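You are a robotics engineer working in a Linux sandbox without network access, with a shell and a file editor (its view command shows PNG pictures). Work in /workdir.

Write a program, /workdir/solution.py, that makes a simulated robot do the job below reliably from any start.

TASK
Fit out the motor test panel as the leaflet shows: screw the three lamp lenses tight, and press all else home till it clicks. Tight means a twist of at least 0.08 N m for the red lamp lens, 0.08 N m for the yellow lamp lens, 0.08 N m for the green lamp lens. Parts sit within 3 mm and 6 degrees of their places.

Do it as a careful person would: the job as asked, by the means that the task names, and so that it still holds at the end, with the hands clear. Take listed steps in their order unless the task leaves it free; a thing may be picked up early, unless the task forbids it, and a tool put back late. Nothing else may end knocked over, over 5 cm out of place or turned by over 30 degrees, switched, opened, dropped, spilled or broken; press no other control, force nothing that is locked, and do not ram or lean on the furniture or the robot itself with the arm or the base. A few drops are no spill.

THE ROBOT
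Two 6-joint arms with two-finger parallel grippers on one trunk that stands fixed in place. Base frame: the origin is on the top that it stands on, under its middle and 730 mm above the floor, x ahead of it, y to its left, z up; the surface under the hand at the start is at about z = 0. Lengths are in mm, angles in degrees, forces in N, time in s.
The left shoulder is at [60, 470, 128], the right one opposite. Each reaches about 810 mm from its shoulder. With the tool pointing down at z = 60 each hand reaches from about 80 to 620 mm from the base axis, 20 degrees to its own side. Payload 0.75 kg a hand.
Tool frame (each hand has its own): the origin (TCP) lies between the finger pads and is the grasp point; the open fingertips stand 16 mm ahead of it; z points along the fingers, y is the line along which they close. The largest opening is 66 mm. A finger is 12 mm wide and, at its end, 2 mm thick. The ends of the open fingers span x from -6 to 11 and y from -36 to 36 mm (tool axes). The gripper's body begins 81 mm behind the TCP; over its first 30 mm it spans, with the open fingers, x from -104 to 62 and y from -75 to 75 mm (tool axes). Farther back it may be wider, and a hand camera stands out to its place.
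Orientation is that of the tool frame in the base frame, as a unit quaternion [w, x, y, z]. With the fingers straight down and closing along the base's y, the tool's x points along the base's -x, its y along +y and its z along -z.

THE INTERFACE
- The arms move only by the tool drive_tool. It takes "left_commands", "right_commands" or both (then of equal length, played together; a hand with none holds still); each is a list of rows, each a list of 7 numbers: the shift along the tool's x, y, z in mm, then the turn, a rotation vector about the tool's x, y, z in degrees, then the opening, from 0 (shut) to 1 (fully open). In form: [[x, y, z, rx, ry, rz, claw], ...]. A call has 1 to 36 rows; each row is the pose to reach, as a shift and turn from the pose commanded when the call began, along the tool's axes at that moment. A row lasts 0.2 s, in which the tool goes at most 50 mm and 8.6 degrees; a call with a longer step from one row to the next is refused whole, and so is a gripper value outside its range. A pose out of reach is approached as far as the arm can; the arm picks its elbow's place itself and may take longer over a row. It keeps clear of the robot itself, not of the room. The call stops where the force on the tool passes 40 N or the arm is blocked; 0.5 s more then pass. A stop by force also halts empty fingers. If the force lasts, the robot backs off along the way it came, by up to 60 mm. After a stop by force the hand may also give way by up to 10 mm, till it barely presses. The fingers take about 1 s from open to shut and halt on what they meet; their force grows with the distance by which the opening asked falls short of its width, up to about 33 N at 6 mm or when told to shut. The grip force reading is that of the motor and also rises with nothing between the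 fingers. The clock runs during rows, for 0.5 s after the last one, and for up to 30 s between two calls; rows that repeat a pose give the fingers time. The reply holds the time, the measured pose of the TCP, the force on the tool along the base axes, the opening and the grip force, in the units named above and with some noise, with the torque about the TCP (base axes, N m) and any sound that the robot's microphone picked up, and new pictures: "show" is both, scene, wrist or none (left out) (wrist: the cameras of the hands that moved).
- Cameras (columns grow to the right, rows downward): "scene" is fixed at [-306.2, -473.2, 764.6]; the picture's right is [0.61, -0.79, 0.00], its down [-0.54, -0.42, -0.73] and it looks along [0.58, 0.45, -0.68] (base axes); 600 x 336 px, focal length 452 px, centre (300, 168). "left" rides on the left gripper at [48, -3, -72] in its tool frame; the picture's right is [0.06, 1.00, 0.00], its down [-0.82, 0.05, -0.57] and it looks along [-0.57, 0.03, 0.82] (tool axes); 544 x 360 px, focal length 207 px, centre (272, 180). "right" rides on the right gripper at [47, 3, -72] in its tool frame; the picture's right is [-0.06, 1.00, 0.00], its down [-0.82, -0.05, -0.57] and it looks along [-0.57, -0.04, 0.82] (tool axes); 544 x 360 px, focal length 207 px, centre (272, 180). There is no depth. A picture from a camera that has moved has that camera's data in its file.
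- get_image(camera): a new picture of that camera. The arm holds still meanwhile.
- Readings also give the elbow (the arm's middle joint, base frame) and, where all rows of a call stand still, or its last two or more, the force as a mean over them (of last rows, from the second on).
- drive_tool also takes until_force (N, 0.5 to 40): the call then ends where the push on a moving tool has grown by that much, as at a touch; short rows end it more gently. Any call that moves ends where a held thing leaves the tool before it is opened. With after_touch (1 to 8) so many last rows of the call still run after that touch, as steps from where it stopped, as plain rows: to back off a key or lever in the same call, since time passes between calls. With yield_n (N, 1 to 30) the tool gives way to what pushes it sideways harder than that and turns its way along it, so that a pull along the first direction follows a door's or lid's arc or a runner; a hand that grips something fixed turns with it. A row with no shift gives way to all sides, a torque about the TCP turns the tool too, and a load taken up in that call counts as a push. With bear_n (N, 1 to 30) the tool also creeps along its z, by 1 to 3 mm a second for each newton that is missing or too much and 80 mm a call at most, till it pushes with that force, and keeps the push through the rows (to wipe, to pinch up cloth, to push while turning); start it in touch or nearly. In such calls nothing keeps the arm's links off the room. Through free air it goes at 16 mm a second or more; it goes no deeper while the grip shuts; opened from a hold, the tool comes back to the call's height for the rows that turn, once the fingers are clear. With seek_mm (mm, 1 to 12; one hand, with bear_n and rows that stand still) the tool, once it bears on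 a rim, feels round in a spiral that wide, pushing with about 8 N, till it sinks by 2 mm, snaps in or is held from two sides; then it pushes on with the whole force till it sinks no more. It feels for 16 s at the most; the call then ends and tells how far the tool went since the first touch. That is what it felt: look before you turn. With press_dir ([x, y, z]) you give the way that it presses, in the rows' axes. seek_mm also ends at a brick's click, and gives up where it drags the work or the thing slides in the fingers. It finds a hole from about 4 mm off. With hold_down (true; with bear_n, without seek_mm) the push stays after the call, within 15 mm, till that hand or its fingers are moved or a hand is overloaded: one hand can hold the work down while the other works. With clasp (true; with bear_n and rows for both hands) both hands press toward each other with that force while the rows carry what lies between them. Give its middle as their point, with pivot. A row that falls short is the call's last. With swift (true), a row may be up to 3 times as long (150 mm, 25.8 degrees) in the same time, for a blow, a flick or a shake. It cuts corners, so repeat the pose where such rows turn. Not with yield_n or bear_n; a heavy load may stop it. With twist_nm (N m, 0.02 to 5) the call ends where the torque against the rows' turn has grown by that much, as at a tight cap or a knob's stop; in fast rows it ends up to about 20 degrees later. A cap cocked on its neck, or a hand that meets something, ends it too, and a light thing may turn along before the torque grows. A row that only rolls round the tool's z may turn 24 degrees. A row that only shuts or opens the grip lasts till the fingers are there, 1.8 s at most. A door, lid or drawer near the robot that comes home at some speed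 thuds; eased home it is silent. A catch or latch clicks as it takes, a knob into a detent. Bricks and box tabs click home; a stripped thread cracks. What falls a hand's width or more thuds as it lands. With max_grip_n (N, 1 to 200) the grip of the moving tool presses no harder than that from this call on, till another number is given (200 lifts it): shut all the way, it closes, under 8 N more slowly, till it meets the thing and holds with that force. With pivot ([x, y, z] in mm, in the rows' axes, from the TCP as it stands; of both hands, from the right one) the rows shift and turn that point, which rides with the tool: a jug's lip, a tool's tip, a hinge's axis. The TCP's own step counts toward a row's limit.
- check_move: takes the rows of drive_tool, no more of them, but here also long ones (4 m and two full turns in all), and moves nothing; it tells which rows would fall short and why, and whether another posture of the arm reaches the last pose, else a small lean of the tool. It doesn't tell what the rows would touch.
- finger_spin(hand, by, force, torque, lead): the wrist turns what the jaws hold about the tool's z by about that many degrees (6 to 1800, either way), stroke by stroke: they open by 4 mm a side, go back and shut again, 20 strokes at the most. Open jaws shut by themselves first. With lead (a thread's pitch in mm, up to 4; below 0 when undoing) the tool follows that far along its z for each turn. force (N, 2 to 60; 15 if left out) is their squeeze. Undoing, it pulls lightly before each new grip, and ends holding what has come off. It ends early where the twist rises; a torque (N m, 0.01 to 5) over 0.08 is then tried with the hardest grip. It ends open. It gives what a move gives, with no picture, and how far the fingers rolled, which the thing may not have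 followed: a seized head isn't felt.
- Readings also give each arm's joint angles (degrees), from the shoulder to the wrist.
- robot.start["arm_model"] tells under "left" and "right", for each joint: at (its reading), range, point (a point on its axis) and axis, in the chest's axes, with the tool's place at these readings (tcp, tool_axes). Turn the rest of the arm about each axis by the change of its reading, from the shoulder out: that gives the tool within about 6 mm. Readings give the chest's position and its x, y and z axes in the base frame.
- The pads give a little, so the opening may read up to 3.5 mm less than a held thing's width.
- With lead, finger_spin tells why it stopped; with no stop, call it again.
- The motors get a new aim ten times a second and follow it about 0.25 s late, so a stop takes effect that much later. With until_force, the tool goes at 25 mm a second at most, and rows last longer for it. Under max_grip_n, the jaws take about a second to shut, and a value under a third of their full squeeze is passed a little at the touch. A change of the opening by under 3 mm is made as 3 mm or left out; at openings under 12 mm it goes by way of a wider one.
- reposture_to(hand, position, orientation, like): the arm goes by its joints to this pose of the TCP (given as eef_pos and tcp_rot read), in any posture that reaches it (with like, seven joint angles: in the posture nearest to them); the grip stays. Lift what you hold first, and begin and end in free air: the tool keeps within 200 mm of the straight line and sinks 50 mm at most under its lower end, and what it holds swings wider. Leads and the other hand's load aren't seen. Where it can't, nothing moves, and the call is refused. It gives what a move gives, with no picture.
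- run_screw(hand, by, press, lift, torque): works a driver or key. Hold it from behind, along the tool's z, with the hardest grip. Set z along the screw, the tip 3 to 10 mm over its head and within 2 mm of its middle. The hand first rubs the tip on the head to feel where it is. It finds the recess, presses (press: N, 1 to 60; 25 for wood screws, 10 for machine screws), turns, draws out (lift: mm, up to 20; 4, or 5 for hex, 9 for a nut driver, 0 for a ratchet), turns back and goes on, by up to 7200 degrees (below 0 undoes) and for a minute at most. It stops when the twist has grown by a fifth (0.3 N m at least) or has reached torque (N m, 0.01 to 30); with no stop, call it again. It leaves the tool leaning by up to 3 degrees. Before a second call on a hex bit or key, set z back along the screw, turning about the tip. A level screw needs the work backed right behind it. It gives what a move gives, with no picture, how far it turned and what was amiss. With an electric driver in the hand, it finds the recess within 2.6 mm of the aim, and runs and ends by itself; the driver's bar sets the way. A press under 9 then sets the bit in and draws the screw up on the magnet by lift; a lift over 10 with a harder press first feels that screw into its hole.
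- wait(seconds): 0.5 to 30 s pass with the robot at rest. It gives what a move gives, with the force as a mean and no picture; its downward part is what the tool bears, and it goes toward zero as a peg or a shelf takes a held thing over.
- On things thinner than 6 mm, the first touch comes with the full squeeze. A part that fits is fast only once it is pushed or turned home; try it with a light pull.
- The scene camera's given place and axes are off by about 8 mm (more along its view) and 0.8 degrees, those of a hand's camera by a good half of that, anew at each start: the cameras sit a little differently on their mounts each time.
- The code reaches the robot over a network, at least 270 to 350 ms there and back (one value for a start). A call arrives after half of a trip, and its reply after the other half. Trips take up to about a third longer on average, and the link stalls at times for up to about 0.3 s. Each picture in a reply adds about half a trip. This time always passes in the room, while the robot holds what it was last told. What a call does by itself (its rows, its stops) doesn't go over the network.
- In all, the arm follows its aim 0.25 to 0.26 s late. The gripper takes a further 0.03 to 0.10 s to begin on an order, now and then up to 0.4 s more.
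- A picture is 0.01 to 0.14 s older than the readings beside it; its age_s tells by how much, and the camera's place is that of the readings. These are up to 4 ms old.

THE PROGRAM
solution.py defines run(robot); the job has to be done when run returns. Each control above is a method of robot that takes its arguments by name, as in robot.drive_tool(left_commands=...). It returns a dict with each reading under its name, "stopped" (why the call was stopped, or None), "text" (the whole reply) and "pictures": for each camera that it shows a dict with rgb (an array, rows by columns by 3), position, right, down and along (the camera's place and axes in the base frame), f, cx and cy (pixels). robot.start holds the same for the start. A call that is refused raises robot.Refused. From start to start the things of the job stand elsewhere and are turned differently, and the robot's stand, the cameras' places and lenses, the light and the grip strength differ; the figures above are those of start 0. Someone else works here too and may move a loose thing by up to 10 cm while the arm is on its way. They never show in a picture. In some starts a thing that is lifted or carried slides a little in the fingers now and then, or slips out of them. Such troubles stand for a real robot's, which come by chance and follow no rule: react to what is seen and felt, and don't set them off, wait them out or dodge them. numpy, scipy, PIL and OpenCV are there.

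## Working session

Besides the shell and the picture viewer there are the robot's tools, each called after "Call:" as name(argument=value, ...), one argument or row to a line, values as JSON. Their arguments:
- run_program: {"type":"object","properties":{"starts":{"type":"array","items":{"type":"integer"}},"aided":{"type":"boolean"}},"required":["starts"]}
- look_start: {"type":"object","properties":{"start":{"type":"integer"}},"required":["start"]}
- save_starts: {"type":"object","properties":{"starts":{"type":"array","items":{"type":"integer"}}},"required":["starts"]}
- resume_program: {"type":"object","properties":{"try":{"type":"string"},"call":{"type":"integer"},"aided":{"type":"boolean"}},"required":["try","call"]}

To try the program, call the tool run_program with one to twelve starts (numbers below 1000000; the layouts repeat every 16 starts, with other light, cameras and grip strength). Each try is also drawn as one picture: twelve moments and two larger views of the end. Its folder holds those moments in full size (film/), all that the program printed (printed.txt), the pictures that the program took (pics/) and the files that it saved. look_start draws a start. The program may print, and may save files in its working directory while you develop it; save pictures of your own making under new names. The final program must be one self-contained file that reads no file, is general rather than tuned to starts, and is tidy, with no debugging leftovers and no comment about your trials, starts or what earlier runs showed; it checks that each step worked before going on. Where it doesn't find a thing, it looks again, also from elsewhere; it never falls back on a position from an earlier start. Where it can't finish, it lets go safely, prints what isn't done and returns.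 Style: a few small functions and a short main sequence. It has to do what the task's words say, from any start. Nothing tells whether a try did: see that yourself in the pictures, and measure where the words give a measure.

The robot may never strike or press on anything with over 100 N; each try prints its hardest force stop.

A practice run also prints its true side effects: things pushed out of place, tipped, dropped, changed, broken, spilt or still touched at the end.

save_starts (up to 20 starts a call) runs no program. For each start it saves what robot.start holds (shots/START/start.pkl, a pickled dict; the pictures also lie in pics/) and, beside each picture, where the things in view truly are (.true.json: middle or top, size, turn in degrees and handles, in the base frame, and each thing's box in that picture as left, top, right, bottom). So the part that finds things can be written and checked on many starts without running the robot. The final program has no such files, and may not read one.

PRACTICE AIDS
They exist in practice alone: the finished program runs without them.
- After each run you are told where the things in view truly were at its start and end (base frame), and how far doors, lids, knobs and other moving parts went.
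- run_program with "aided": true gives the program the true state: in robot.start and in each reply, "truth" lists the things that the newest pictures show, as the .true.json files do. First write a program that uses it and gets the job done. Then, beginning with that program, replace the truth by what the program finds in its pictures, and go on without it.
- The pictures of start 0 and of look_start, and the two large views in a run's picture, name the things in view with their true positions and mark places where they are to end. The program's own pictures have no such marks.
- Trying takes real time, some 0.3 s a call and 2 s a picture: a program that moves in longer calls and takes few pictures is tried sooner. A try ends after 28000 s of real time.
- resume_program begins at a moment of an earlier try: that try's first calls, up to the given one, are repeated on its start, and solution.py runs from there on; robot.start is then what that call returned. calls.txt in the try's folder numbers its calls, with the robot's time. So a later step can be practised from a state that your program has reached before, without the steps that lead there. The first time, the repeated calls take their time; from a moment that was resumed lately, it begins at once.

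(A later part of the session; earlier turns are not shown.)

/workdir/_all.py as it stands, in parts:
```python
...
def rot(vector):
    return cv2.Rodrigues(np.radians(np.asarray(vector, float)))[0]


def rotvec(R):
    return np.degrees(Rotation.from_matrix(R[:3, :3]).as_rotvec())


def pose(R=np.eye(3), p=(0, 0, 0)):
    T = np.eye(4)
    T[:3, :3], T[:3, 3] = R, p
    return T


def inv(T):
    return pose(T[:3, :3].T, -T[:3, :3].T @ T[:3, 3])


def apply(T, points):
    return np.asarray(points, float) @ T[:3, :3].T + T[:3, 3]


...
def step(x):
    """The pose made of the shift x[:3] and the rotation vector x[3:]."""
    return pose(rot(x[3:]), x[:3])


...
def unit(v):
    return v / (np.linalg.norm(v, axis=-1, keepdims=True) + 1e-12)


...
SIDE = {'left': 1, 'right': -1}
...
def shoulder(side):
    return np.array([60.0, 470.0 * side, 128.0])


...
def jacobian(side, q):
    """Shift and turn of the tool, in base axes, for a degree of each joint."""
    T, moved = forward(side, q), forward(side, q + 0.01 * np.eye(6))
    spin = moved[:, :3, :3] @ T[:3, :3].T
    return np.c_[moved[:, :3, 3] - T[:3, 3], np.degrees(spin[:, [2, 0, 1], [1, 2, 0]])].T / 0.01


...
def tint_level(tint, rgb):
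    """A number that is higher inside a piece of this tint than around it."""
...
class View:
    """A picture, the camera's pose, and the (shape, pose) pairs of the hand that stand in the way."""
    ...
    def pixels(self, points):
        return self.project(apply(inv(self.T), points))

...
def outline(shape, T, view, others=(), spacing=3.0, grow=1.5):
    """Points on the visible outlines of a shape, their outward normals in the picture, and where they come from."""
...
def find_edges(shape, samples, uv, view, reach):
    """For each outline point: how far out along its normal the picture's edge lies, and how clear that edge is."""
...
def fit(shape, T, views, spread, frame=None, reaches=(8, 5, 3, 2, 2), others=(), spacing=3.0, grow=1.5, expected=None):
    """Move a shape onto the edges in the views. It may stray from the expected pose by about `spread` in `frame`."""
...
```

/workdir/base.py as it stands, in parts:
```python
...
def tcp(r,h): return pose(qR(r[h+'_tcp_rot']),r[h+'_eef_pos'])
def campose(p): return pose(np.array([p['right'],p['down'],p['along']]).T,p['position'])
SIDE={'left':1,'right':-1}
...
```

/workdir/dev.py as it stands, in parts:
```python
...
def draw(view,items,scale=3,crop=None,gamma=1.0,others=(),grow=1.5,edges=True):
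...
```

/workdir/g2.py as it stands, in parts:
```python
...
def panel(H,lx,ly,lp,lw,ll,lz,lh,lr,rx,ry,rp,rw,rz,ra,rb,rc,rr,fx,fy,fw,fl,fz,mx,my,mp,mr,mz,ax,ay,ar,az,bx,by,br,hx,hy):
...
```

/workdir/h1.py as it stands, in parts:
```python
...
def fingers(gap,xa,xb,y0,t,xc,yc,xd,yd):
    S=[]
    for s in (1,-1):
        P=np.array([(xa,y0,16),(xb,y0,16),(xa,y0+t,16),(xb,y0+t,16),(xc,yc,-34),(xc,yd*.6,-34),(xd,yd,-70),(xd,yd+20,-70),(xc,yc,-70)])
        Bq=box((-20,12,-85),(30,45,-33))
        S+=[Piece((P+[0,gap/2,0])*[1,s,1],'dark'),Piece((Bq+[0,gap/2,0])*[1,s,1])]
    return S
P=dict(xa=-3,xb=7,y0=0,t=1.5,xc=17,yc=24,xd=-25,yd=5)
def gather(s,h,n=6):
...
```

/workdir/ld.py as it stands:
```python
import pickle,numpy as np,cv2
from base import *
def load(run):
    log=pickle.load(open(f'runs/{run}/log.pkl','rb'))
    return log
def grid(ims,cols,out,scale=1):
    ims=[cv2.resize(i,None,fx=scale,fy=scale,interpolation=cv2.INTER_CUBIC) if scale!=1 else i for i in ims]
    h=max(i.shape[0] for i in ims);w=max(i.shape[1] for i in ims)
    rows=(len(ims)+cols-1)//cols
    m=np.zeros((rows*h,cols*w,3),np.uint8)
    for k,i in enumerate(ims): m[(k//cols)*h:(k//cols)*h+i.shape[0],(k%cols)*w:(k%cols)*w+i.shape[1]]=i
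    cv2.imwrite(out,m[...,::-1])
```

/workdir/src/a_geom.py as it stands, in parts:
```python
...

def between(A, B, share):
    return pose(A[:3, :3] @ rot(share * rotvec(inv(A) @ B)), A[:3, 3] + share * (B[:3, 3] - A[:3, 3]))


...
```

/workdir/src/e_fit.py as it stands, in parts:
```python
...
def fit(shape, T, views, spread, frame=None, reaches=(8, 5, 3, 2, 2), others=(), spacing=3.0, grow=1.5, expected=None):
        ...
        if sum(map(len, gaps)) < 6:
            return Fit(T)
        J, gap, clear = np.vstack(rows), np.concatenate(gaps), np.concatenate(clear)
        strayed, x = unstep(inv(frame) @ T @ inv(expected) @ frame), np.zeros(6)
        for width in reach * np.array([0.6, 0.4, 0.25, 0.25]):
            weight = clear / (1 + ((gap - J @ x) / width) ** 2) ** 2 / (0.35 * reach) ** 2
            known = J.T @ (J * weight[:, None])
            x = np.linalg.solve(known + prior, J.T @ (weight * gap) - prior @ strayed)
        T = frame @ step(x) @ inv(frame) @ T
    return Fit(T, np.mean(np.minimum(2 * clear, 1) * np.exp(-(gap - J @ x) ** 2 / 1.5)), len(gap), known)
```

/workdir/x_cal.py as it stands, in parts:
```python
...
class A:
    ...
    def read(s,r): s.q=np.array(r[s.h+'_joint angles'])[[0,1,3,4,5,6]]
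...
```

View /workdir/v/a.png

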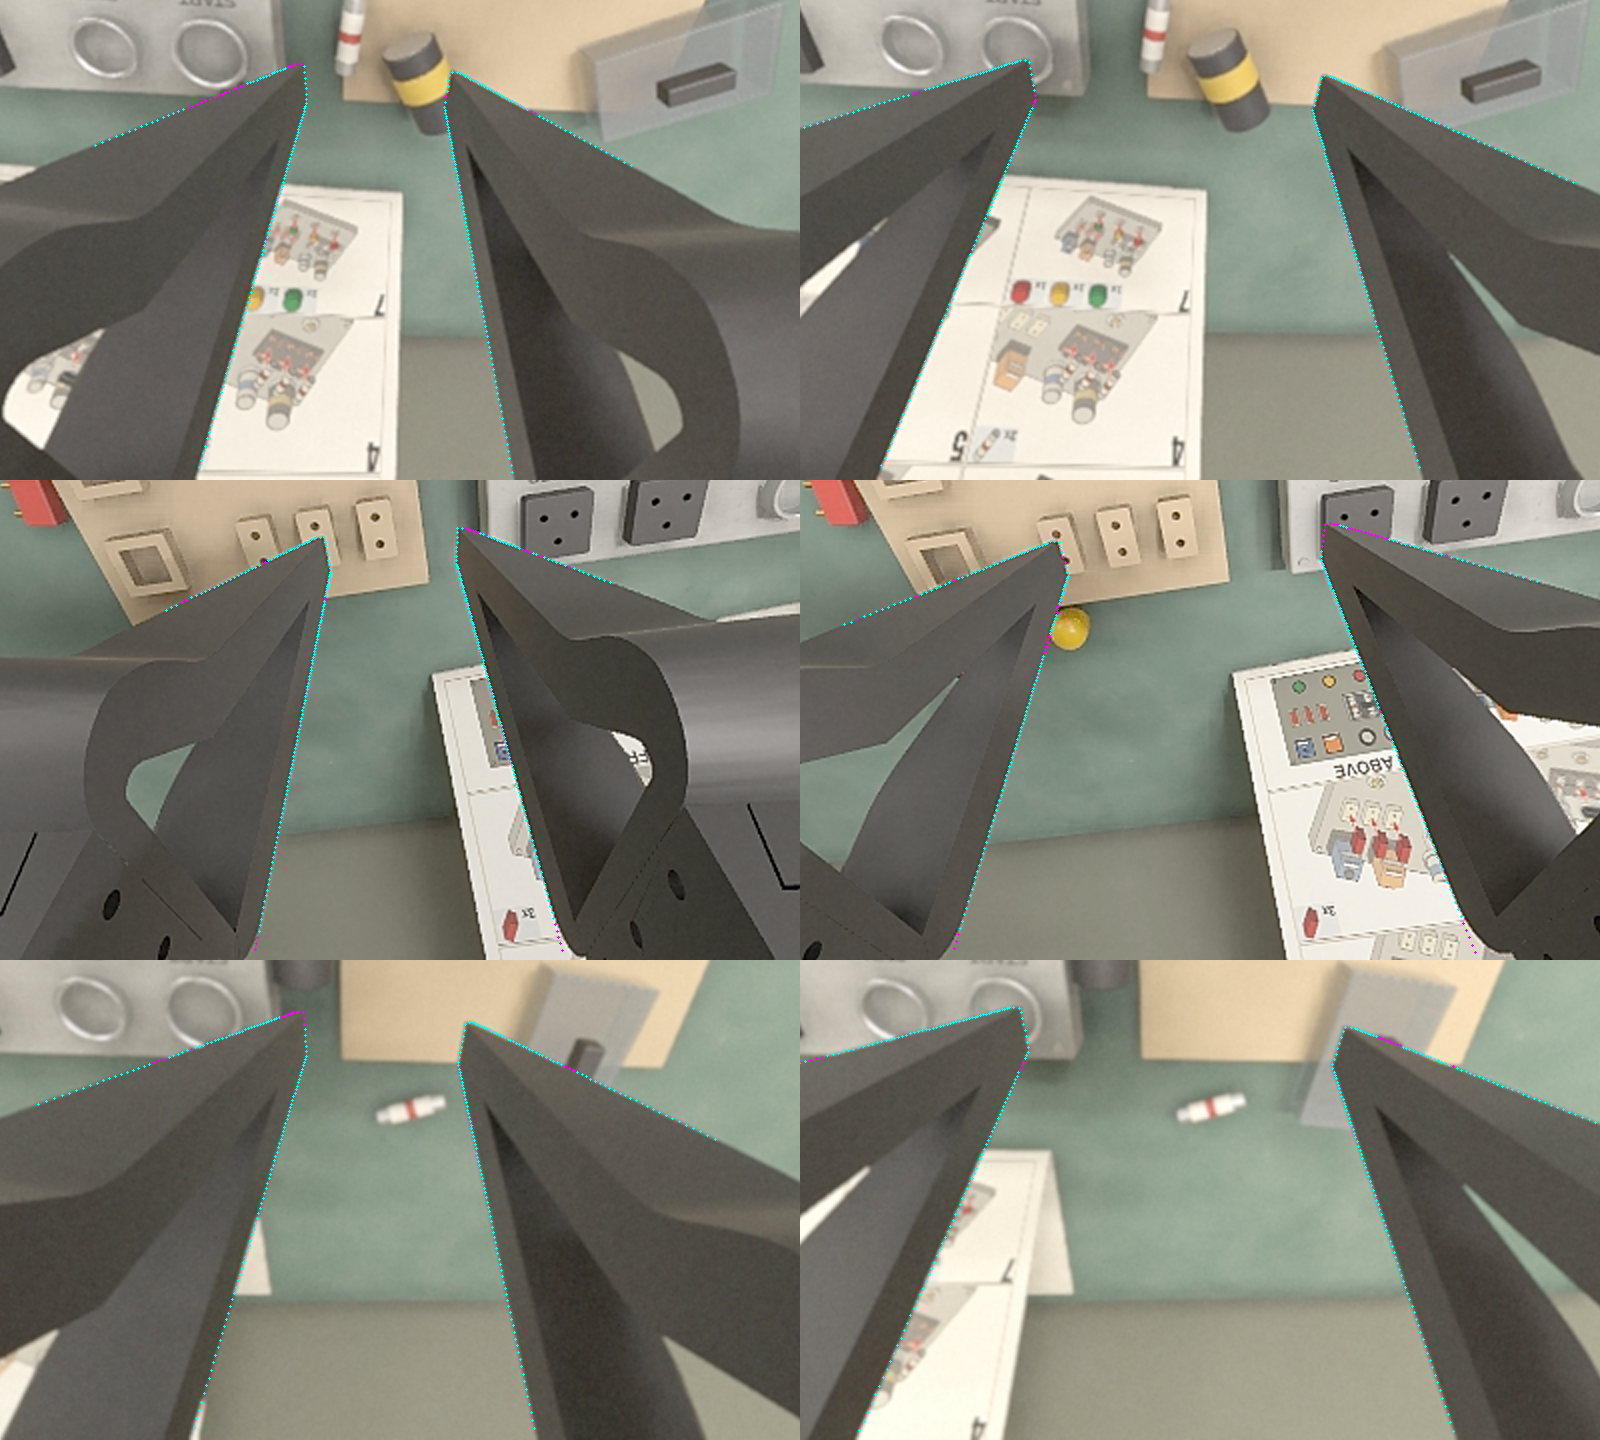

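```bash
cd /workdir; python3 - <<'E'
import pickle
P=pickle.load(open('panelP.pkl','rb'))[0];print({k:round(float(v),1) for k,v in P.items()})
E
cat > h2.py <<'E'
from dev import *
from h1 import fingers
from g2 import panel
FP=dict(xa=-1.67,xb=8.17,y0=-.11,t=1.87,xc=18.23,yc=23.82,xd=-33.16,yd=8.78)
PP=dict(H=30,lx=0,ly=-70,lp=35,lw=11,ll=20,lz=40.5,lh=9.5,lr=2.3,rx=72,ry=-35,rp=65,rw=20,rz=40.7,ra=9,rb=7,rc=9,rr=2.3,fx=0,fy=74,fw=29,fl=51,fz=36,mx=-72,my=0,mp=75,mr=15,mz=34,ax=72,ay=45,ar=18,az=39,bx=72,by=105,br=21,hx=105,hy=140)
def best_shift(shape,T,view,reach=44):
    s=outline(shape,T,view,spacing=5,grow=3);uv,_=view.pixels(apply(T,s[:,:3]))
    tints=np.array([p.tint or '' for p in shape])[s[:,5].astype(int)]
    d=np.arange(-reach,reach+1,2.);D=np.stack(np.meshgrid(d,d),-1).reshape(-1,2);score=0
    for t in set(tints):
        lv=cv2.GaussianBlur(tint_level(t,view.rgb),(0,0),1.5);m=tints==t
        g=lambda u:cv2.remap(lv,u[...,0].astype(np.float32),u[...,1].astype(np.float32),cv2.INTER_LINEAR,borderMode=cv2.BORDER_REPLICATE)
        u=uv[m][:,None]+D;n=s[m,None,3:5]*2.5
        score=score+np.clip(g(u-n)-g(u+n),-.25,.25).sum(0)
    return D[np.argmax(score)],uv.mean(0)
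if __name__=='__main__':
  mounts=pickle.load(open('mounts.pkl','rb'));S=panel(**PP)[1:];out=[];Fg=fingers(66,**FP)
  for s in [16]+list(range(1,12)):
    L=load('005_start%d'%s);c=[t['centre'] for r in L for t in r['truth'] if t['name']=='test panel'][0];PT=pose(p=(c[0],c[1],0))
    for h in SIDE:
        ms=[]
        for i,r in enumerate(L):
            if r['h']!=h or r['tag']!='cal': continue
            tool=B.tcp(r,h);M=mounts[s,h];v=View(r['pictures'][h],tool@M,[(Fg,tool)])
            d,u=best_shift(S,PT,v)
            ray=lambda u:unit(np.r_[(u-v.centre)/v.f,1]);w=np.degrees(np.cross(ray(u),ray(u+d)))
            T=v.T@pose(rot(w))@inv(v.T)@PT
            f=fit(S,T,[v],(15,15,15,5,5,5),frame=v.T,reaches=(8,6,4,3,2,2),grow=2)
            true=PT@inv(f.T)@tool
            out.append(dict(s=s,h=h,i=i,true=true,read=tool,match=f.match,count=f.count,known=f.known,fitT=f.T,PT=PT,M=M,q=np.array(r[h+'_joint angles'])[[0,1,3,4,5,6]],dq=r['qd']-r['q0']));ms.append(f.match)
        E=np.array([np.r_[o['true'][:3,3]-o['read'][:3,3],rotvec(o['true'][:3,:3]@o['read'][:3,:3].T)] for o in out[-len(ms):]])
        print(s,h,np.round(ms,2),'\n    ',np.median(E,0),E.std(0))
  pickle.dump(out,open('calfits.pkl','wb'))
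E
time python3 h2.py
```

```text
{'H': 30.0, 'lx': -0.0, 'ly': -70.9, 'lp': 35.4, 'lw': 11.1, 'll': 20.3, 'lz': 40.6, 'lh': 9.6, 'lr': 2.4, 'rx': 73.0, 'ry': -35.5, 'rp': 65.8, 'rw': 20.2, 'rz': 40.8, 'ra': 9.0, 'rb': 7.3, 'rc': 9.1, 'rr': 2.3, 'fx': 0.1, 'fy': 74.9, 'fw': 29.3, 'fl': 51.5, 'fz': 36.0, 'mx': -72.9, 'my': -0.1, 'mp': 76.0, 'mr': 15.2, 'mz': 34.2, 'ax': 72.5, 'ay': 45.5, 'ar': 18.3, 'az': 38.9, 'bx': 72.8, 'by': 106.2, 'br': 21.4, 'hx': 105.0, 'hy': 140.0}
16 left [0.74 0.77 0.77 0.81 0.84 0.85 0.76 0.71 0.82 0.82 0.8  0.78 0.78] 
     [-1.48 -1.38 -4.46  0.06 -1.37  0.23] [1.95 1.5  1.4  0.67 1.01 0.26]
16 right [0.62 0.39 0.66 0.68 0.39 0.48 0.79 0.67 0.66 0.65 0.71 0.68 0.46] 
     [-0.51  3.56  6.38  2.    1.52  1.73] [6.27 4.74 4.57 2.34 2.27 0.85]
1 left [0.7  0.87 0.64 0.66 0.31 0.72 0.73 0.73 0.72 0.53 0.73 0.66 0.65] 
     [-7.52 -3.88 -3.36 -1.1   1.67 -3.66] [3.14 4.14 3.05 1.27 1.64 0.87]
1 right [0.88 0.79 0.79 0.73 0.76 0.85 0.8  0.64 0.78 0.81 0.81 0.79 0.76] 
     [ 1.66  2.91 -8.17 -2.9  -2.54 -0.8 ] [3.53 2.   3.25 1.33 1.63 1.02]
2 left [0.86 0.73 0.89 0.89 0.83 0.72 0.85 0.85 0.81 0.88 0.8  0.72 0.76] 
     [-0.03 -0.15  5.96  0.49 -1.61 -0.26] [2.67 2.38 1.81 0.7  0.38 0.16]
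2 right [0.54 0.76 0.73 0.38 0.69 0.76 0.49 0.64 0.64 0.17 0.4  0.22] 
     [-5.13  5.18  2.86  0.74 -0.3  -3.98] [5.92 4.91 2.82 2.65 2.21 1.89]
3 left [0.8  0.7  0.78 0.74 0.73 0.76 0.71 0.69 0.82 0.68 0.82 0.69 0.76] 
     [ 0.4   0.11  0.28  2.14 -3.02  1.52] [4.15 3.26 3.66 1.1  0.9  0.79]
3 right [0.8  0.15 0.53 0.65 0.22 0.75 0.88 0.81 0.43 0.75 0.77 0.79 0.38] 
     [ 2.02 -6.25 -4.83 -1.17  1.07  4.91] [3.65 6.49 3.61 2.4  2.59 1.62]
4 left [0.75 0.72 0.86 0.87 0.74 0.75 0.75 0.66 0.71 0.65 0.73 0.83 0.69] 
     [ 3.96  7.01 -3.9   2.27  1.88 -0.51] [3.78 3.74 2.74 0.87 1.28 1.  ]
4 right [0.82 0.38 0.72 0.83 0.91 0.87 0.85 0.85 0.86 0.79 0.86 0.87 0.37] 
     [-2.01 -3.52  5.94  0.99  2.98 -3.62] [3.29 3.42 3.48 1.99 1.27 0.47]
5 left [0.81 0.81 0.73 0.77 0.77 0.8  0.72 0.68 0.86 0.71 0.67 0.72 0.74] 
     [-0.76  0.81 -7.66  1.65 -1.92 -1.17] [2.94 1.75 1.03 0.67 0.8  0.17]
5 right [0.84 0.86 0.86 0.86 0.86 0.79 0.87 0.86 0.8  0.83 0.8  0.86 0.81] 
     [-2.66 -1.51 -3.25  1.24  0.4  -0.69] [2.47 1.44 1.94 0.55 1.05 0.35]
6 left [0.78 0.77 0.76 0.81 0.83 0.68 0.73 0.7  0.77 0.82 0.8  0.77 0.85] 
     [ 3.66  6.52 -6.99  1.53  0.71  0.76] [2.35 1.89 2.14 0.86 1.01 0.45]
6 right [0.57 0.65 0.72 0.71 0.59 0.57 0.57 0.62 0.67 0.61 0.68 0.63 0.69] 
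     [ 0.79 -0.44  2.92 -0.77  1.92 -0.53] [4.04 3.68 2.07 1.99 1.82 0.34]
7 left [0.74 0.5  0.8  0.82 0.82 0.67 0.8  0.21 0.75 0.81 0.85 0.78 0.81] 
     [ 1.38 10.76  7.35  0.26  5.89  1.04] [3.89 4.28 5.28 1.97 1.73 1.09]
7 right [0.81 0.76 0.77 0.77 0.8  0.7  0.64 0.71 0.71 0.26 0.7  0.74 0.69] 
     [-1.62  5.07 -7.31 -3.59 -4.27  1.03] [3.98 2.34 1.65 1.17 1.42 0.66]
8 left [0.18 0.72 0.36 0.07 0.74 0.75 0.64 0.45 0.7  0.31 0.81 0.59 0.32] 
     [-1.37  3.46  1.7   4.24 -3.18 -3.15] [7.18 6.04 3.72 2.92 2.65 1.86]
8 right [0.69 0.7  0.68 0.62 0.71 0.6  0.77 0.7  0.72 0.73 0.59 0.65 0.64] 
     [-0.21 -6.39 -0.49 -1.28 -1.19  1.23] [5.3  4.12 3.45 1.41 1.57 0.67]
9 left [0.25 0.83 0.89 0.82 0.81 0.88 0.81 0.91 0.72 0.86 0.86 0.28 0.25] 
     [-3.6  -0.72 -1.99 -0.15 -0.36 -2.26] [4.6  5.68 3.56 2.06 2.98 0.67]
9 right [0.82 0.85 0.73 0.84 0.43 0.86 0.77 0.86 0.89 0.48 0.36 0.83 0.79] 
     [-0.83  5.32  0.26  2.25 -0.13 -1.48] [3.59 2.3  2.97 0.95 2.59 1.76]
10 left [0.71 0.68 0.69 0.74 0.54 0.66 0.71 0.63 0.75 0.53 0.66 0.59 0.62] 
     [-1.5   3.27 -2.6   0.69 -1.45  0.36] [4.74 2.95 2.45 1.65 2.02 0.85]
10 right [0.92 0.91 0.84 0.81] 
     [-4.39  4.   -5.11  0.45 -1.12 -1.34] [3.15 1.57 2.19 0.53 0.69 0.28]
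11 left [0.62 0.66 0.61 0.72 0.74 0.61 0.6  0.22 0.63 0.76 0.66 0.63 0.65] 
     [ -3.58  -4.23 -13.2   -1.52  -3.13  -3.36] [2.48 4.1  3.53 3.52 1.48 1.02]
11 right [0.8  0.87 0.78 0.79] 
     [ 2.41 -3.02  3.06 -0.03  0.6  -0.89] [1.89 0.77 1.15 0.19 0.31 0.35]
real	0m27.460s
user	0m27.250s
sys	0m0.281s
```

```bash
cd /workdir; cat > h3.py <<'E'
from dev import *
O=[o for o in pickle.load(open('calfits.pkl','rb')) if o['match']>.58]
sn=lambda a:np.sin(np.radians(a));cs=lambda a:np.cos(np.radians(a))
def feats(o):
    q=o['q'];side=SIDE[o['h']];J=jacobian(side,q);T=o['read'];F={}
    p=q[1]+q[2];rad=sn(p)*cs(q[4])+cs(p)*sn(q[4])*cs(q[3])
    F['off']=J
    F['gain']=J*(q-[45,10,90,0,80,0])/90
    F['sin']=np.c_[J*sn(q),J*cs(q)]
    g=np.array([0,(305.85*sn(q[1]+11.2)+300*sn(p)+100*rad)/500,(300*sn(p)+100*rad)/300,-sn(p)*sn(q[3])*sn(q[4]),sn(p)*cs(q[3])*cs(q[4])+cs(p)*sn(q[4]),0])
    F['grav']=(J*g)[:,1:5]
    F['gsign']=(J*np.tanh(g*10))[:,3:5]
    F['back']=J*np.sign(o['dq'])
    def at(R,c):
        A=np.zeros((6,6));A[:3,:3]=R;A[3:,3:]=R
        A[:3,3:]=np.radians(np.cross(R.T,T[:3,3]-c).T);return A
    F['basep']=at(np.eye(3),shoulder(side))[:,:3];F['baser']=at(np.eye(3),shoulder(side))[:,3:]
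    F['toolp']=at(T[:3,:3],T[:3,3])[:,:3];F['toolr']=at(T[:3,:3],T[:3,3])[:,3:]
    return F
for o in O:
    o['F']=feats(o);o['e']=np.r_[o['true'][:3,3]-o['read'][:3,3],rotvec(o['true'][:3,:3]@o['read'][:3,:3].T)]
W=np.array([1,1,1,4,4,4.])
def test(names,show=False):
    R=[];dof=0;Xs=[]
    for key in sorted({(o['s'],o['h']) for o in O}):
        G=[o for o in O if (o['s'],o['h'])==key]
        if len(G)<10: continue
        A=np.vstack([np.hstack([o['F'][n] for n in names])*W[:,None] for o in G]);b=np.concatenate([o['e']*W for o in G])
        H=np.linalg.inv(A.T@A+np.eye(A.shape[1])*.02);x=H@A.T@b;r=(b-A@x).reshape(-1,6);Xs.append(x)
        for k in range(len(G)):
            a=A[6*k:6*k+6];R.append(np.linalg.solve(np.eye(6)-a@H@a.T,r[k])/W)
    R=np.array(R);print(names,'LOO rms',R.std(0),'mad',np.median(np.abs(R),0)*1.48)
    if show: print(np.array(Xs),'\nmean',np.mean(Xs,0),'\nstd',np.std(Xs,0))
if __name__=='__main__':
  test(['off'])
  for n in ['gain','sin','grav','gsign','back','basep','baser','toolp','toolr']: test(['off',n])
  test(['basep','baser','toolp','toolr'])
  test(['off','basep','baser','toolp','toolr'],True)
E
time python3 h3.py
```

```text
['off'] LOO rms [3.45 3.27 2.62 1.11 1.26 0.55] mad [3.51 2.93 2.48 1.04 1.33 0.45]
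['off', 'gain'] LOO rms [3.59 2.99 2.73 1.17 1.27 0.66] mad [3.34 2.74 2.5  0.97 1.28 0.57]
['off', 'sin'] LOO rms [3.58 3.14 2.83 1.23 1.3  0.78] mad [3.38 2.79 2.46 1.04 1.27 0.55]
['off', 'grav'] LOO rms [3.63 3.57 2.93 1.24 1.25 0.57] mad [3.35 3.09 2.59 0.95 1.27 0.49]
['off', 'gsign'] LOO rms [3.58 4.04 2.59 1.37 1.33 0.62] mad [3.29 3.06 2.49 0.99 1.26 0.47]
['off', 'back'] LOO rms [3.81 3.58 3.12 1.2  1.31 0.63] mad [3.4  3.04 2.67 0.94 1.3  0.55]
['off', 'basep'] LOO rms [3.52 2.98 2.6  1.09 1.24 0.52] mad [3.3  3.   2.38 0.95 1.27 0.4 ]
['off', 'baser'] LOO rms [3.46 3.23 2.56 1.11 1.4  0.51] mad [3.32 2.78 2.22 1.   1.09 0.44]
['off', 'toolp'] LOO rms [3.42 2.76 2.46 1.11 1.26 0.51] mad [2.48 2.45 2.42 0.93 1.35 0.4 ]
['off', 'toolr'] LOO rms [3.39 3.18 2.53 0.83 1.01 0.54] mad [3.23 2.72 2.3  0.67 0.8  0.44]
['basep', 'baser', 'toolp', 'toolr'] LOO rms [3.61 3.08 3.84 0.89 1.04 0.63] mad [2.71 2.48 3.4  0.69 0.77 0.5 ]
['off', 'basep', 'baser', 'toolp', 'toolr'] LOO rms [3.26 2.73 2.42 0.8  1.11 0.47] mad [2.35 2.26 1.76 0.64 0.79 0.33]
[[ -0.85   3.08  -1.44   1.76  -0.48  -1.58  -2.59   7.28   1.63  -1.5   -0.26  -0.44   6.28   2.99  -1.39  -0.02   0.09   2.68]
 [  0.13   0.07  -0.47  -3.71   0.25  -0.55   6.52  -0.1   -3.18  -0.95  -0.44   1.97  -0.18  -0.18   0.27  -0.1    0.96   3.71]
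 [  0.01  -2.09   2.6   -0.33  -0.61   0.77   7.75  -2.79   0.41   0.49  -0.68  -0.56  -2.03   3.2   -1.63  -0.25   0.65   0.42]
 [  2.33   1.6    0.22  -2.99   0.17  -0.23  -6.13  -6.56  -1.69  -0.64  -1.41   2.52   3.37  -0.19  -5.44  -0.21  -0.41  -2.02]
 [  2.53  -1.78  -0.79  -1.56   2.76  -1.26   6.45   2.17  -3.48   1.24   1.86   2.01   0.57   0.66   2.09   0.82  -0.75  -1.46]
 [ -0.53   2.99  -0.67   3.59  -0.64   2.09   3.88 -11.86  13.46   1.14  -0.94   0.05   2.44  -1.06  -3.61   0.21  -0.73   1.52]
 [  1.42  -1.03   0.8   -1.25  -0.04  -1.07  -0.72  -3.29  -2.06   1.29  -0.7    1.31  -1.95  -0.81   3.21  -0.09   0.81  -0.15]
 [ -0.06  -0.8    0.26   2.73  -0.08  -1.41   2.41  -3.35  -3.82  -0.59  -0.97  -0.45   0.     1.33   4.44   0.84   0.7    1.78]
 [ -1.47   2.04   0.43   0.84   1.75   0.64   2.02  -2.48  -7.08  -1.52  -1.49  -0.57   0.45  -0.55  -3.32   0.13  -0.56   0.87]
 [ -1.88  -7.07   2.71   0.29  -2.65  -3.61 -20.01   8.03   9.8   -5.51   3.73  -0.61  -5.04   0.6   -2.63  -0.37   2.95   1.55]
 [ -1.91  -0.85   0.25   5.95   2.45   0.06   9.71   2.58  -1.62   1.12  -0.39   0.01  -0.59   2.15 -10.43  -0.67   1.64   1.12]
 [  0.94   0.56  -0.54  -3.33   0.29   1.56   0.98   3.02 -11.76  -0.68  -1.6    0.32  -3.82   1.31  -4.2    0.43   1.51  -1.31]
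 [ -0.41  -5.72   0.64  -1.37   0.99  -2.38  -7.44   7.05  11.35  -4.98   2.7   -0.79   3.58   4.18   8.31   1.15  -1.36  -0.21]
 [  0.56   0.29  -0.71   1.09  -0.7   -1.38  -4.73   3.94  -1.28   0.35  -0.8    0.74   0.64   0.04   2.1    0.29   0.26   1.17]
 [ -0.28  -2.63   0.64  -1.14  -2.5    0.66 -11.95   4.07   3.32  -1.77   2.04  -0.06   2.29  -0.52   0.53   0.47  -1.39   0.68]
 [  1.46   2.9   -1.    -0.32   1.98  -2.35  13.12   9.64 -13.45  -1.76  -1.83  -0.62   2.14   1.2   -8.37   1.67  -1.09  -5.28]
 [  0.55  -2.02  -2.77  -0.34   2.98   1.56  -4.44  -5.19 -41.24   1.5   -1.32   0.63  -0.54   0.74  -2.66   2.11   0.31   4.77]
 [  0.02   2.05  -0.54  -1.44   0.32  -0.17  -1.07  -1.23 -10.04  -1.9   -1.25  -0.48   1.82  -0.91  -1.25   0.55  -0.74  -1.31]] 
mean [ 0.14 -0.47 -0.02 -0.08  0.35 -0.48 -0.35  0.61 -3.37 -0.81 -0.21  0.28  0.52  0.79 -1.33  0.39  0.16  0.47] 
std [ 1.24  2.77  1.27  2.4   1.55  1.49  7.89  5.55 11.63  1.94  1.59  1.01  2.66  1.48  4.39  0.7   1.13  2.22]
real	0m0.839s
user	0m0.930s
sys	0m0.072s
```

```bash
cd /workdir; cat > h4.py <<'E'
from h3 import *
for key in [(5,'right'),(2,'left'),(4,'right'),(1,'right')]:
    print(key)
    for o in O:
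        if (o['s'],o['h'])==key:
            J=jacobian(SIDE[o['h']],o['q']);R=o['read'][:3,:3]
            sd=np.sqrt(np.diag(np.linalg.inv(o['known'])))
            print(np.round(o['q']).astype(int),'e',np.round(o['e'],1),'dq',np.round(np.linalg.solve(J,o['e']),1),'tool',np.round(np.r_[R.T@o['e'][:3],R.T@o['e'][3:]],1),round(sd[3:].max(),2))
E
python3 h4.py
```

```text
(5, 'right')
[ 60  31  66  15  68 -48] e [-0.6 -0.5 -0.1  0.3  0.5 -1.1] dq [-0.1 -0.4  0.8  0.4 -0.7  0.9] tool [ 0.4  0.8 -0.   0.  -0.4  1.2] 0.12
[ 64  35  55   0  90 -71] e [-4.9 -3.9 -4.   1.7 -0.2 -0.9] dq [ 0.1 -3.   6.   0.6 -4.6  1. ] tool [-0.6  6.2  4.   1.3 -1.1  0.9] 0.15
[ 68  37  47   0  96 -37] e [-5.9 -1.5 -4.2  0.8 -0.1 -0.7] dq [ 0.5 -2.1  4.6  0.2 -3.2  1.2] tool [-0.1  6.1  4.2  0.3 -0.7  0.7] 0.16
[ 66  48  25   0 106 -59] e [-5.4 -2.4 -3.3  1.2 -0.5 -0.3] dq [ 0.4 -7.5 15.1  0.1 -8.9  0.7] tool [-1.   5.8  3.2  1.1 -0.7  0.3] 0.18
[ 68  28  73  11  64 -34] e [-3.1 -1.3 -2.8  0.2  0.5 -1.3] dq [ 0.2 -0.5  1.5  0.2 -1.2  1.3] tool [ 1.7  3.2  2.4 -0.  -0.3  1.4] 0.12
[62 44 38  0 98 82] e [-0.3 -4.1 -0.5  1.5  3.  -0.5] dq [-1.4 -1.5  2.9  3.4 -1.3 -0.4] tool [-1.1 -3.9  0.5 -0.4  3.4  0.5] 0.26
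[ 70  38  46   0  96 -47] e [-5.6 -3.  -5.5  1.2 -0.1 -0.7] dq [ 0.3 -3.1  6.5  0.4 -4.6  1.1] tool [ 0.1  6.3  5.5  0.6 -1.1  0.7] 0.14
[ 54  38  50  19  89 -78] e [-1.7 -1.   1.2  0.9  0.  -0.9] dq [-0.1 -1.6  2.7  0.5 -2.1  0.2] tool [-0.8  1.9 -0.9  0.9 -0.7  0.7] 0.14
[  68   56   22   -8   85 -156] e [ 3.1 -0.9 -4.4  1.5  2.8 -0.2] dq [-1.3 -1.3  3.1  3.3 -2.2 -0.1] tool [ 0.1  2.7  4.7  2.7 -1.   1.2] 0.15
[  66   49   26    0  105 -164] e [-2.2  0.  -2.5  1.7  0.4  0. ] dq [-0.2 -4.5  9.1  1.1 -6.   0.1] tool [-1.4 -1.7  2.5  1.4  1.1 -0. ] 0.29
[ 60  43  39   0  99 -98] e [-2.7 -4.2 -1.9  1.7  0.  -0.7] dq [-0.3 -4.1  8.   0.9 -5.3  0.5] tool [-0.9  4.8  2.   1.6 -0.7  0.7] 0.17
[ 74  39  50   0  92 -80] e [-1.6 -3.6 -4.8  1.2  1.  -0.6] dq [-0.4 -2.2  4.8  1.3 -3.5  0.2] tool [ 0.2  3.9  4.8  0.7 -1.4  0.6] 0.22
[ 72  43  42   0  94 -11] e [-4.5 -0.7 -4.4  0.2  0.5 -0.5] dq [ 0.2 -0.9  2.6  0.5 -1.7  0.8] tool [ 1.3  4.4  4.4 -0.5 -0.1  0.5] 0.1
(2, 'left')
[ 68  42  43   0  95 -78] e [ 1.6 -3.3  6.6  0.7 -1.4 -0.3] dq [ 0.5  1.6 -4.2 -1.6  2.7  0.1] tool [-0.6  3.7 -6.6 -0.3  1.5  0.3] 0.25
[  63   27   72    0   82 -159] e [-0.9  1.9  2.5  0.  -1.  -0.2] dq [ 0.4 -0.9  0.9 -0.9 -0.5  0.3] tool [-1.9 -0.8 -2.5  0.7  0.8  0.2] 0.13
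[  70   47   33    0   99 -127] e [-3.1 -3.   6.3  0.1 -1.6 -0.3] dq [ 1.   0.5 -2.2 -1.6  1.2  0.4] tool [-2.   3.9 -6.3  0.5  1.5  0.3] 0.23
[  65   26   68    0   87 -121] e [-2.3 -1.   6.   0.4 -2.  -0.3] dq [ 1.1 -0.4 -0.4 -2.   0.5  0.9] tool [-2.2  1.1 -6.   0.7  1.9  0.3] 0.29
[ 54  23  75  20  84 -95] e [ 1.5  0.7  5.2  1.1 -1.8 -0.3] dq [ 0.7 -0.2 -1.1 -2.1  0.9  1. ] tool [-0.3  0.2 -5.5 -0.   2.1  0.3] 0.16
[54 22 80  0 79 -4] e [ 4.6  1.1  6.7  1.9 -0.9 -0.3] dq [ 0.2  0.8 -2.5 -1.9  2.7  0.4] tool [-1.4  4.5 -6.7 -1.7  1.1  0.3] 0.15
[ 54  20  76  18  75 -66] e [ 1.2 -0.3  6.   1.8 -1.8 -0.1] dq [ 0.9  0.3 -2.1 -2.9  1.8  1.9] tool [-1.8  1.2 -5.7 -0.8  2.4  0.4] 0.19
[  70   34   53    0   92 -115] e [-2.8 -3.2  6.4  0.5 -1.8 -0.2] dq [ 1.1  0.5 -2.1 -1.9  1.5  0.8] tool [-2.5  3.5 -6.4  0.7  1.8  0.2] 0.29
[  68   28   62    0   90 -143] e [-4.1 -0.2  5.7  0.2 -1.9 -0.4] dq [ 1.2 -0.8  0.2 -1.8  0.   0.8] tool [-3.5  2.3 -5.7  1.1  1.5  0.4] 0.2
[ 59  36  48   0  96 -38] e [ 4.3 -2.   7.5  1.3 -1.1 -0.1] dq [ 0.3  2.  -5.  -1.7  3.5  0.1] tool [-1.5  4.5 -7.5 -1.   1.4  0.1] 0.26
[ 63  21  77 -19  88 -73] e [-0.   2.9  2.8 -0.6 -1.1  0.2] dq [ 0.1 -1.3  1.5 -0.6 -1.1  0.8] tool [ 2.8 -2.2 -1.9 -1.1  0.4 -0.6] 0.24
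[  55   19   81    0   80 -114] e [ 0.3  2.9  3.1  0.2 -1.2 -0.4] dq [ 0.2 -0.9  0.8 -1.1 -0.4 -0. ] tool [ 0.8 -2.8 -3.1 -0.1  1.2  0.4] 0.15
[ 58   4 101   0  75 -86] e [-2.5  4.   1.8  0.5 -1.9 -0.4] dq [ 1.  -1.3  1.3 -2.  -0.6  1.2] tool [ 0.3 -4.8 -1.8 -0.7  1.9  0.3] 0.28
(4, 'right')
[ 68  50  30   0 100  73] e [-4.6 -4.5  3.9  1.   2.2 -3.3] dq [-0.6 -3.2  5.3  2.5 -2.2  3.1] tool [ 4.2 -4.9 -4.  -0.8  2.3  3.3] 0.13
[51 32 61 19 91 76] e [ 1.1 -2.  14.5 -0.5  3.7 -3.8] dq [-1.3  0.8 -3.4  2.8  4.2  4. ] tool [  3.2  -1.2 -14.2   0.6   3.1   4.3] 0.21
[ 56  44  39  17  87 121] e [-1.1 -2.7 11.   0.7  3.7 -3.3] dq [-1.  -0.1 -1.4  2.9  2.1  3.5] tool [  2.   -2.1 -11.    1.7   2.2   4.2] 0.2
[ 63  26  69   0  86 119] e [-3.9 -3.5  8.6  0.4  3.  -4.8] dq [-1.  -0.5 -0.9  2.9  2.3  3.6] tool [-0.7 -5.2 -8.6  2.2  2.1  4.7] 0.18
[66 41 47  0 92 84] e [-4.7 -3.5  5.   0.6  2.4 -3.8] dq [-0.6 -1.1  1.1  2.4  0.5  3.4] tool [ 3.3 -4.8 -5.1  0.2  2.4  3.9] 0.09
[ 54  35  60  17  75 121] e [-0.5 -3.7 10.   1.   3.6 -4.3] dq [-1.2 -0.9  0.2  2.9  1.1  3.4] tool [  0.2  -1.8 -10.5   1.4   2.2   5. ] 0.2
[ 58  49  29   0 102  62] e [-2.  -4.6  7.2  1.3  1.5 -3.6] dq [-0.8 -2.7  3.7  2.  -1.3  3.3] tool [ 1.6 -4.7 -7.2 -1.2  1.6  3.6] 0.16
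[ 56  46  33   0 101 -53] e [ 3.3 -6.5  5.4  2.4  3.2 -3.3] dq [-2.1 -1.5  1.8  4.  -0.4  1.9] tool [ 7.2 -1.1 -5.3 -2.3 -3.3  3.3] 0.13
[  66   40   45    0   95 -107] e [-2.5 -3.   4.8  1.6  3.6 -3.9] dq [-1.4 -1.1  1.1  4.   0.1  2.8] tool [-2.1  3.4 -4.8  1.1 -3.8  3.8] 0.27
[ 61  44  37   0  98 -29] e [ 1.  -6.5  5.9  2.2  3.1 -3.6] dq [-1.8 -2.4  3.3  3.8 -1.3  2.4] tool [ 6.5 -1.1 -6.  -3.1 -2.2  3.6] 0.12
[ 53  40  47   0  94 -48] e [ 2.9 -7.8  4.6  2.7  2.9 -3.9] dq [-2.2 -1.8  2.4  4.  -1.   1.9] tool [ 8.3 -1.3 -4.5 -2.3 -3.3  3.8] 0.13
(1, 'right')
[ 72  10  93 -18  68  63] e [ 2.5  4.6 -3.4 -0.8 -2.5 -0.1] dq [ 1.1  1.2 -0.5 -3.1 -0.2  2.1] tool [-2.2  3.9  4.4  1.4 -2.3 -0.4] 0.15
[67 26 70  0 84 49] e [ 4.4  2.9 -6.1 -2.7 -2.4 -0.8] dq [ 1.   2.3 -2.5 -3.3  1.8  2.2] tool [-5.1  1.4  6.1  3.3 -1.4  0.8] 0.12
[ 70  17  80   0  83 138] e [  1.7   3.9 -11.2  -0.9  -5.1  -0.3] dq [ 2.3  0.5  1.4 -5.1 -2.8  3.2] tool [ 3.   3.  11.2 -4.4 -2.8  0.3] 0.21
[71 33 55  0 91 60] e [ 4.5  2.3 -7.2 -2.2 -2.6 -1.3] dq [ 0.8  2.1 -2.2 -3.2  1.4  2.1] tool [-4.9  1.4  7.3  2.7 -2.1  1.3] 0.14
[ 65  -3 121  39  24 -52] e [ -5.5   2.6 -10.7  -2.9  -1.2   1.9] dq [ 1.4  1.6 -1.  -5.5  0.9  3.5] tool [ 5.9  5.7  9.2 -0.4  2.8 -2.3] 0.11
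[ 42   4 114  53  53 -95] e [ -6.    1.3 -13.6  -4.5  -1.    1.7] dq [ 2.2  1.2 -1.1 -5.7 -0.5  3.9] tool [ 7.4  5.4 11.8 -1.5  4.6 -1. ] 0.1
[ 63  13  91   9  58 -26] e [ 0.7  3.  -8.2 -3.9 -2.4  0. ] dq [ 1.9  2.1 -2.3 -5.3  2.1  3.6] tool [ 0.  -0.5  8.8  2.5  3.7 -1. ] 0.14
[  56   43   40   19  104 -109] e [ -3.3   1.8 -10.8  -3.6  -5.7  -1.2] dq [ 2.7 -1.1  2.7 -6.6 -2.7  2.3] tool [ 0.3 -1.  11.4 -1.8  6.3  1.9] 0.28
[  72    8  101  -14   56 -137] e [ 5.1  8.2 -1.4 -2.2 -2.1  0.2] dq [ 1.   2.6 -3.1 -3.1  2.3  1.3] tool [ 7.9 -3.8  4.3 -2.8  0.5 -1.2] 0.27
[ 58  25  66   0  88 -38] e [ 3.   5.8 -5.9 -3.8 -3.5 -1. ] dq [ 2.1  2.7 -3.1 -5.   1.9  3.2] tool [-5.5 -3.5  5.9  3.   4.2  1. ] 0.16
[ 76  42  43 -13 110 -42] e [-0.3  1.9 -8.2 -0.6 -6.5 -1. ] dq [ 2.2 -0.7  3.6 -5.4 -3.3  3.7] tool [-4.5 -0.5  7.1  5.   3.2  2.9] 0.19
[ 58  26  68   0  86 -52] e [ 2.7  6.5 -5.6 -4.  -3.5 -0.8] dq [ 2.2  2.8 -3.4 -5.   2.1  3.4] tool [-5.2 -4.7  5.6  2.   4.9  0.9] 0.15
[ 54  41  48  11 108  35] e [ 1.6  2.3 -8.9 -4.4 -2.  -1.1] dq [ 1.4  3.  -3.9 -3.3  2.7  3.1] tool [-5.2  1.6  7.6  4.2 -0.3  2.6] 0.25
```

```bash
cd /workdir; cat > h5.py <<'E'
from h2 import *
import sys
O=[o for o in pickle.load(open('calfits.pkl','rb')) if o['match']>.58]
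Fg=fingers(66,**FP);S=panel(**PP)[1:]
cache={}
def view(o):
    if o['s'] not in cache: cache.clear();cache[o['s']]=load('005_start%d'%o['s'])
    r=cache[o['s']][o['i']];return View(r['pictures'][o['h']],o['read']@o['M'],[(Fg,o['read'])])
if __name__=='__main__':
  for key in sorted({(o['s'],o['h']) for o in O}):
    G=[o for o in O if (o['s'],o['h'])==key]
    if len(G)<10: continue
    A=np.zeros((6,6));b=np.zeros(6);rs=[]
    for o in G:
        v=view(o);T=o['fitT'];s=outline(S,T,v,spacing=2.,grow=2);uv,_=v.pixels(apply(T,s[:,:3]));gap,sure=find_edges(S,s,uv,v,2);n=s[:,3:5]
        x=(uv-v.centre)/v.f;r2=(x**2).sum(1);nx=(n*x).sum(1)*v.f
        d=lambda W:((v.pixels(W)[0]-uv)*n).sum(1)/.05
        J=np.array([nx*.01,n[:,0],n[:,1],nx*r2*.01,n[:,0]*x[:,0]*v.f*.01,np.ones(len(n))]+[d(apply(T@step(e*.05),s[:,:3])) for e in np.eye(6)]).T
        w=sure/(1+(gap/.8)**2)**2*2;H=J.T@(J*w[:,None]);r=J.T@(w*gap);K=H[:6,6:]@np.linalg.inv(H[6:,6:]);A+=H[:6,:6]-K@H[6:,:6];b+=r[:6]-K@r[6:];rs.append(np.median(np.abs(gap[sure>.5])))
    print(key,'f% cx cy k1% asp% bias',np.linalg.solve(A,b),np.sqrt(np.diag(np.linalg.inv(A))),np.round(np.mean(rs),2))
E
time python3 h5.py
```

```text
(1, 'left') f% cx cy k1% asp% bias [ 2.07  3.37  0.64 -0.08  0.14 -0.03] [0.6  0.32 1.53 0.13 0.27 0.02] 0.8
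(1, 'right') f% cx cy k1% asp% bias [ 1.42 -2.31  4.82 -0.01 -0.89 -0.03] [0.28 0.18 0.94 0.08 0.17 0.01] 0.34
(2, 'left') f% cx cy k1% asp% bias [ 1.78 -2.13 13.42  0.01  1.05 -0.02] [0.52 0.19 1.67 0.07 0.29 0.01] 0.47
(3, 'left') f% cx cy k1% asp% bias [ 0.21 -2.23 -1.88 -0.04  0.86 -0.03] [0.8  0.29 0.79 0.13 0.11 0.01] 0.42
(4, 'left') f% cx cy k1% asp% bias [-0.91  2.87 -1.56 -0.06  0.69  0.01] [0.38 0.24 1.42 0.09 0.24 0.01] 0.38
(4, 'right') f% cx cy k1% asp% bias [ 1.64 -2.35  7.01  0.17  2.01 -0.02] [0.59 0.21 1.32 0.1  0.17 0.01] 0.34
(5, 'left') f% cx cy k1% asp% bias [ 0.61 -2.16  2.45 -0.03 -0.64 -0.04] [0.37 0.18 0.81 0.08 0.1  0.01] 0.4
(5, 'right') f% cx cy k1% asp% bias [ 0.79  1.93  8.48  0.01  0.56 -0.03] [0.33 0.2  1.27 0.08 0.24 0.01] 0.34
(6, 'left') f% cx cy k1% asp% bias [-0.86 -1.23  3.82 -0.05  2.18 -0.03] [0.37 0.2  1.07 0.07 0.17 0.01] 0.37
(6, 'right') f% cx cy k1% asp% bias [ 0.44  0.72  8.42  0.42 -0.79  0.01] [0.78 0.27 1.91 0.12 0.32 0.02] 0.64
(7, 'left') f% cx cy k1% asp% bias [ 1.45 -0.71  1.27 -0.44 -0.68  0.  ] [0.69 0.28 1.48 0.13 0.19 0.01] 0.6
(7, 'right') f% cx cy k1% asp% bias [-0.74  4.2   2.37  0.01 -0.7  -0.02] [0.4  0.25 1.48 0.11 0.29 0.01] 0.45
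(8, 'right') f% cx cy k1% asp% bias [ 0.54  6.43  3.98  0.16  1.36 -0.04] [0.38 0.37 1.24 0.1  0.22 0.01] 0.57
(9, 'left') f% cx cy k1% asp% bias [ 0.68 -2.28 -0.24  0.17 -1.23 -0.02] [0.32 0.27 1.14 0.09 0.18 0.01] 0.35
(9, 'right') f% cx cy k1% asp% bias [-1.16  1.81  6.17 -0.13  2.93  0.01] [0.34 0.16 1.48 0.07 0.33 0.01] 0.39
(10, 'left') f% cx cy k1% asp% bias [ 1.13  4.45  0.64  0.24  0.24 -0.06] [0.55 0.39 0.89 0.13 0.12 0.01] 0.47
(11, 'left') f% cx cy k1% asp% bias [ 0.65  6.72  7.74  0.16  1.6  -0.03] [0.62 0.37 1.74 0.11 0.32 0.01] 0.62
(16, 'left') f% cx cy k1% asp% bias [-0.97  1.23 -2.15  0.25  0.72 -0.06] [0.37 0.19 0.69 0.09 0.1  0.01] 0.38
real	0m2.965s
user	0m2.953s
sys	0m0.145s
```

```bash
cd /workdir; cat > t1.py <<'E'
from h5 import *
np.set_printoptions(precision=4)
o=O[14];print(o['M'][:3,:3]@o['M'][:3,:3].T, o['fitT'][:3,:3]@o['fitT'][:3,:3].T)
r=load('005_start1')[o['i']];print({k:v for k,v in r['pictures'][o['h']].items() if k!='rgb'})
ims=[]
for o in O[13:17]:
    v=view(o);ims.append(draw(v,[(S,o['fitT'])],2,grow=2)[:500]);print(o['s'],o['h'],o['match'])
grid(ims,2,'v/a.png',.8)
E
python3 t1.py
```

```text
[[ 0.9984 -0.0029 -0.001 ]
 [-0.0029  1.0032  0.0027]
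 [-0.001   0.0027  1.004 ]] [[ 0.9607 -0.0081 -0.0085]
 [-0.0081  1.0661  0.0418]
 [-0.0085  0.0418  1.0584]]
{'position': array([180.6,  10.1, 227.3]), 'right': array([-0.1307,  0.9914,  0.006 ]), 'down': array([0.8087, 0.1031, 0.5791]), 'along': array([ 0.5735,  0.0806, -0.8152]), 'f': 206.6, 'cx': 272.0, 'cy': 180.0, 'age_s': 0.103}
16 right 0.6169967453440243
16 right 0.656084356834401
16 right 0.6760047378964682
16 right 0.7904026553018572
```

```bash
cd /workdir; python3 - <<'E'
s=open('base.py').read()
s=s.replace("def campose(p): return pose(np.array([p['right'],p['down'],p['along']]).T,p['position'])","def campose(p): return pose(Rot.from_matrix(np.array([p['right'],p['down'],p['along']]).T).as_matrix(),p['position'])")
open('base.py','w').write(s)
s=open('src/a_geom.py').read()
s=s.replace('''def between(A''','''def squared(T):
    """The same pose, with the rounding errors taken out of its axes."""
    u, _, v = np.linalg.svd(T[:3, :3])
    return pose(u @ v, T[:3, 3])


def between(A''')
open('src/a_geom.py','w').write(s)
s=open('src/e_fit.py').read()
s=s.replace("T = frame @ step(x) @ inv(frame) @ T\n","T = squared(frame @ step(x) @ inv(frame) @ T)\n")
open('src/e_fit.py','w').write(s)
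E
sed -i 's/P=dict(xa=-3,xb=7,y0=0,t=1.5,xc=17,yc=24,xd=-25,yd=5)/P=dict(xa=-1.67,xb=8.17,y0=-.11,t=1.87,xc=18.23,yc=23.82,xd=-33.16,yd=8.78)/' h1.py
python3 h1.py | tail -30 | grep -v '^ \[ *-\?[0-9]*\.[0-9]* .*[0-9 ]\]$'
```

```text
{'xa': -1.37, 'xb': 8.47, 'y0': -0.11, 't': 1.88, 'xc': 18.52, 'yc': 23.88, 'xd': -32.86, 'yd': 8.79} 0.9864163406958509
{'xa': -1.37, 'xb': 8.47, 'y0': -0.11, 't': 1.86, 'xc': 18.51, 'yc': 23.89, 'xd': -32.86, 'yd': 8.78} 0.9861849885439785
{'xa': -1.37, 'xb': 8.47, 'y0': -0.11, 't': 1.85, 'xc': 18.51, 'yc': 23.89, 'xd': -32.85, 'yd': 8.78} 0.9863840716470965
{'xa': -1.37, 'xb': 8.48, 'y0': -0.11, 't': 1.85, 'xc': 18.52, 'yc': 23.89, 'xd': -32.86, 'yd': 8.78} 0.98598414604061
{'xa': -1.37, 'xb': 8.48, 'y0': -0.11, 't': 1.85, 'xc': 18.51, 'yc': 23.89, 'xd': -32.85, 'yd': 8.78} 0.986290319213908
[0.71 0.71 0.05 0.22 0.71 0.42 0.74 0.09]
[[  3.18  -5.9    1.34  -0.02   0.32   0.23]
```

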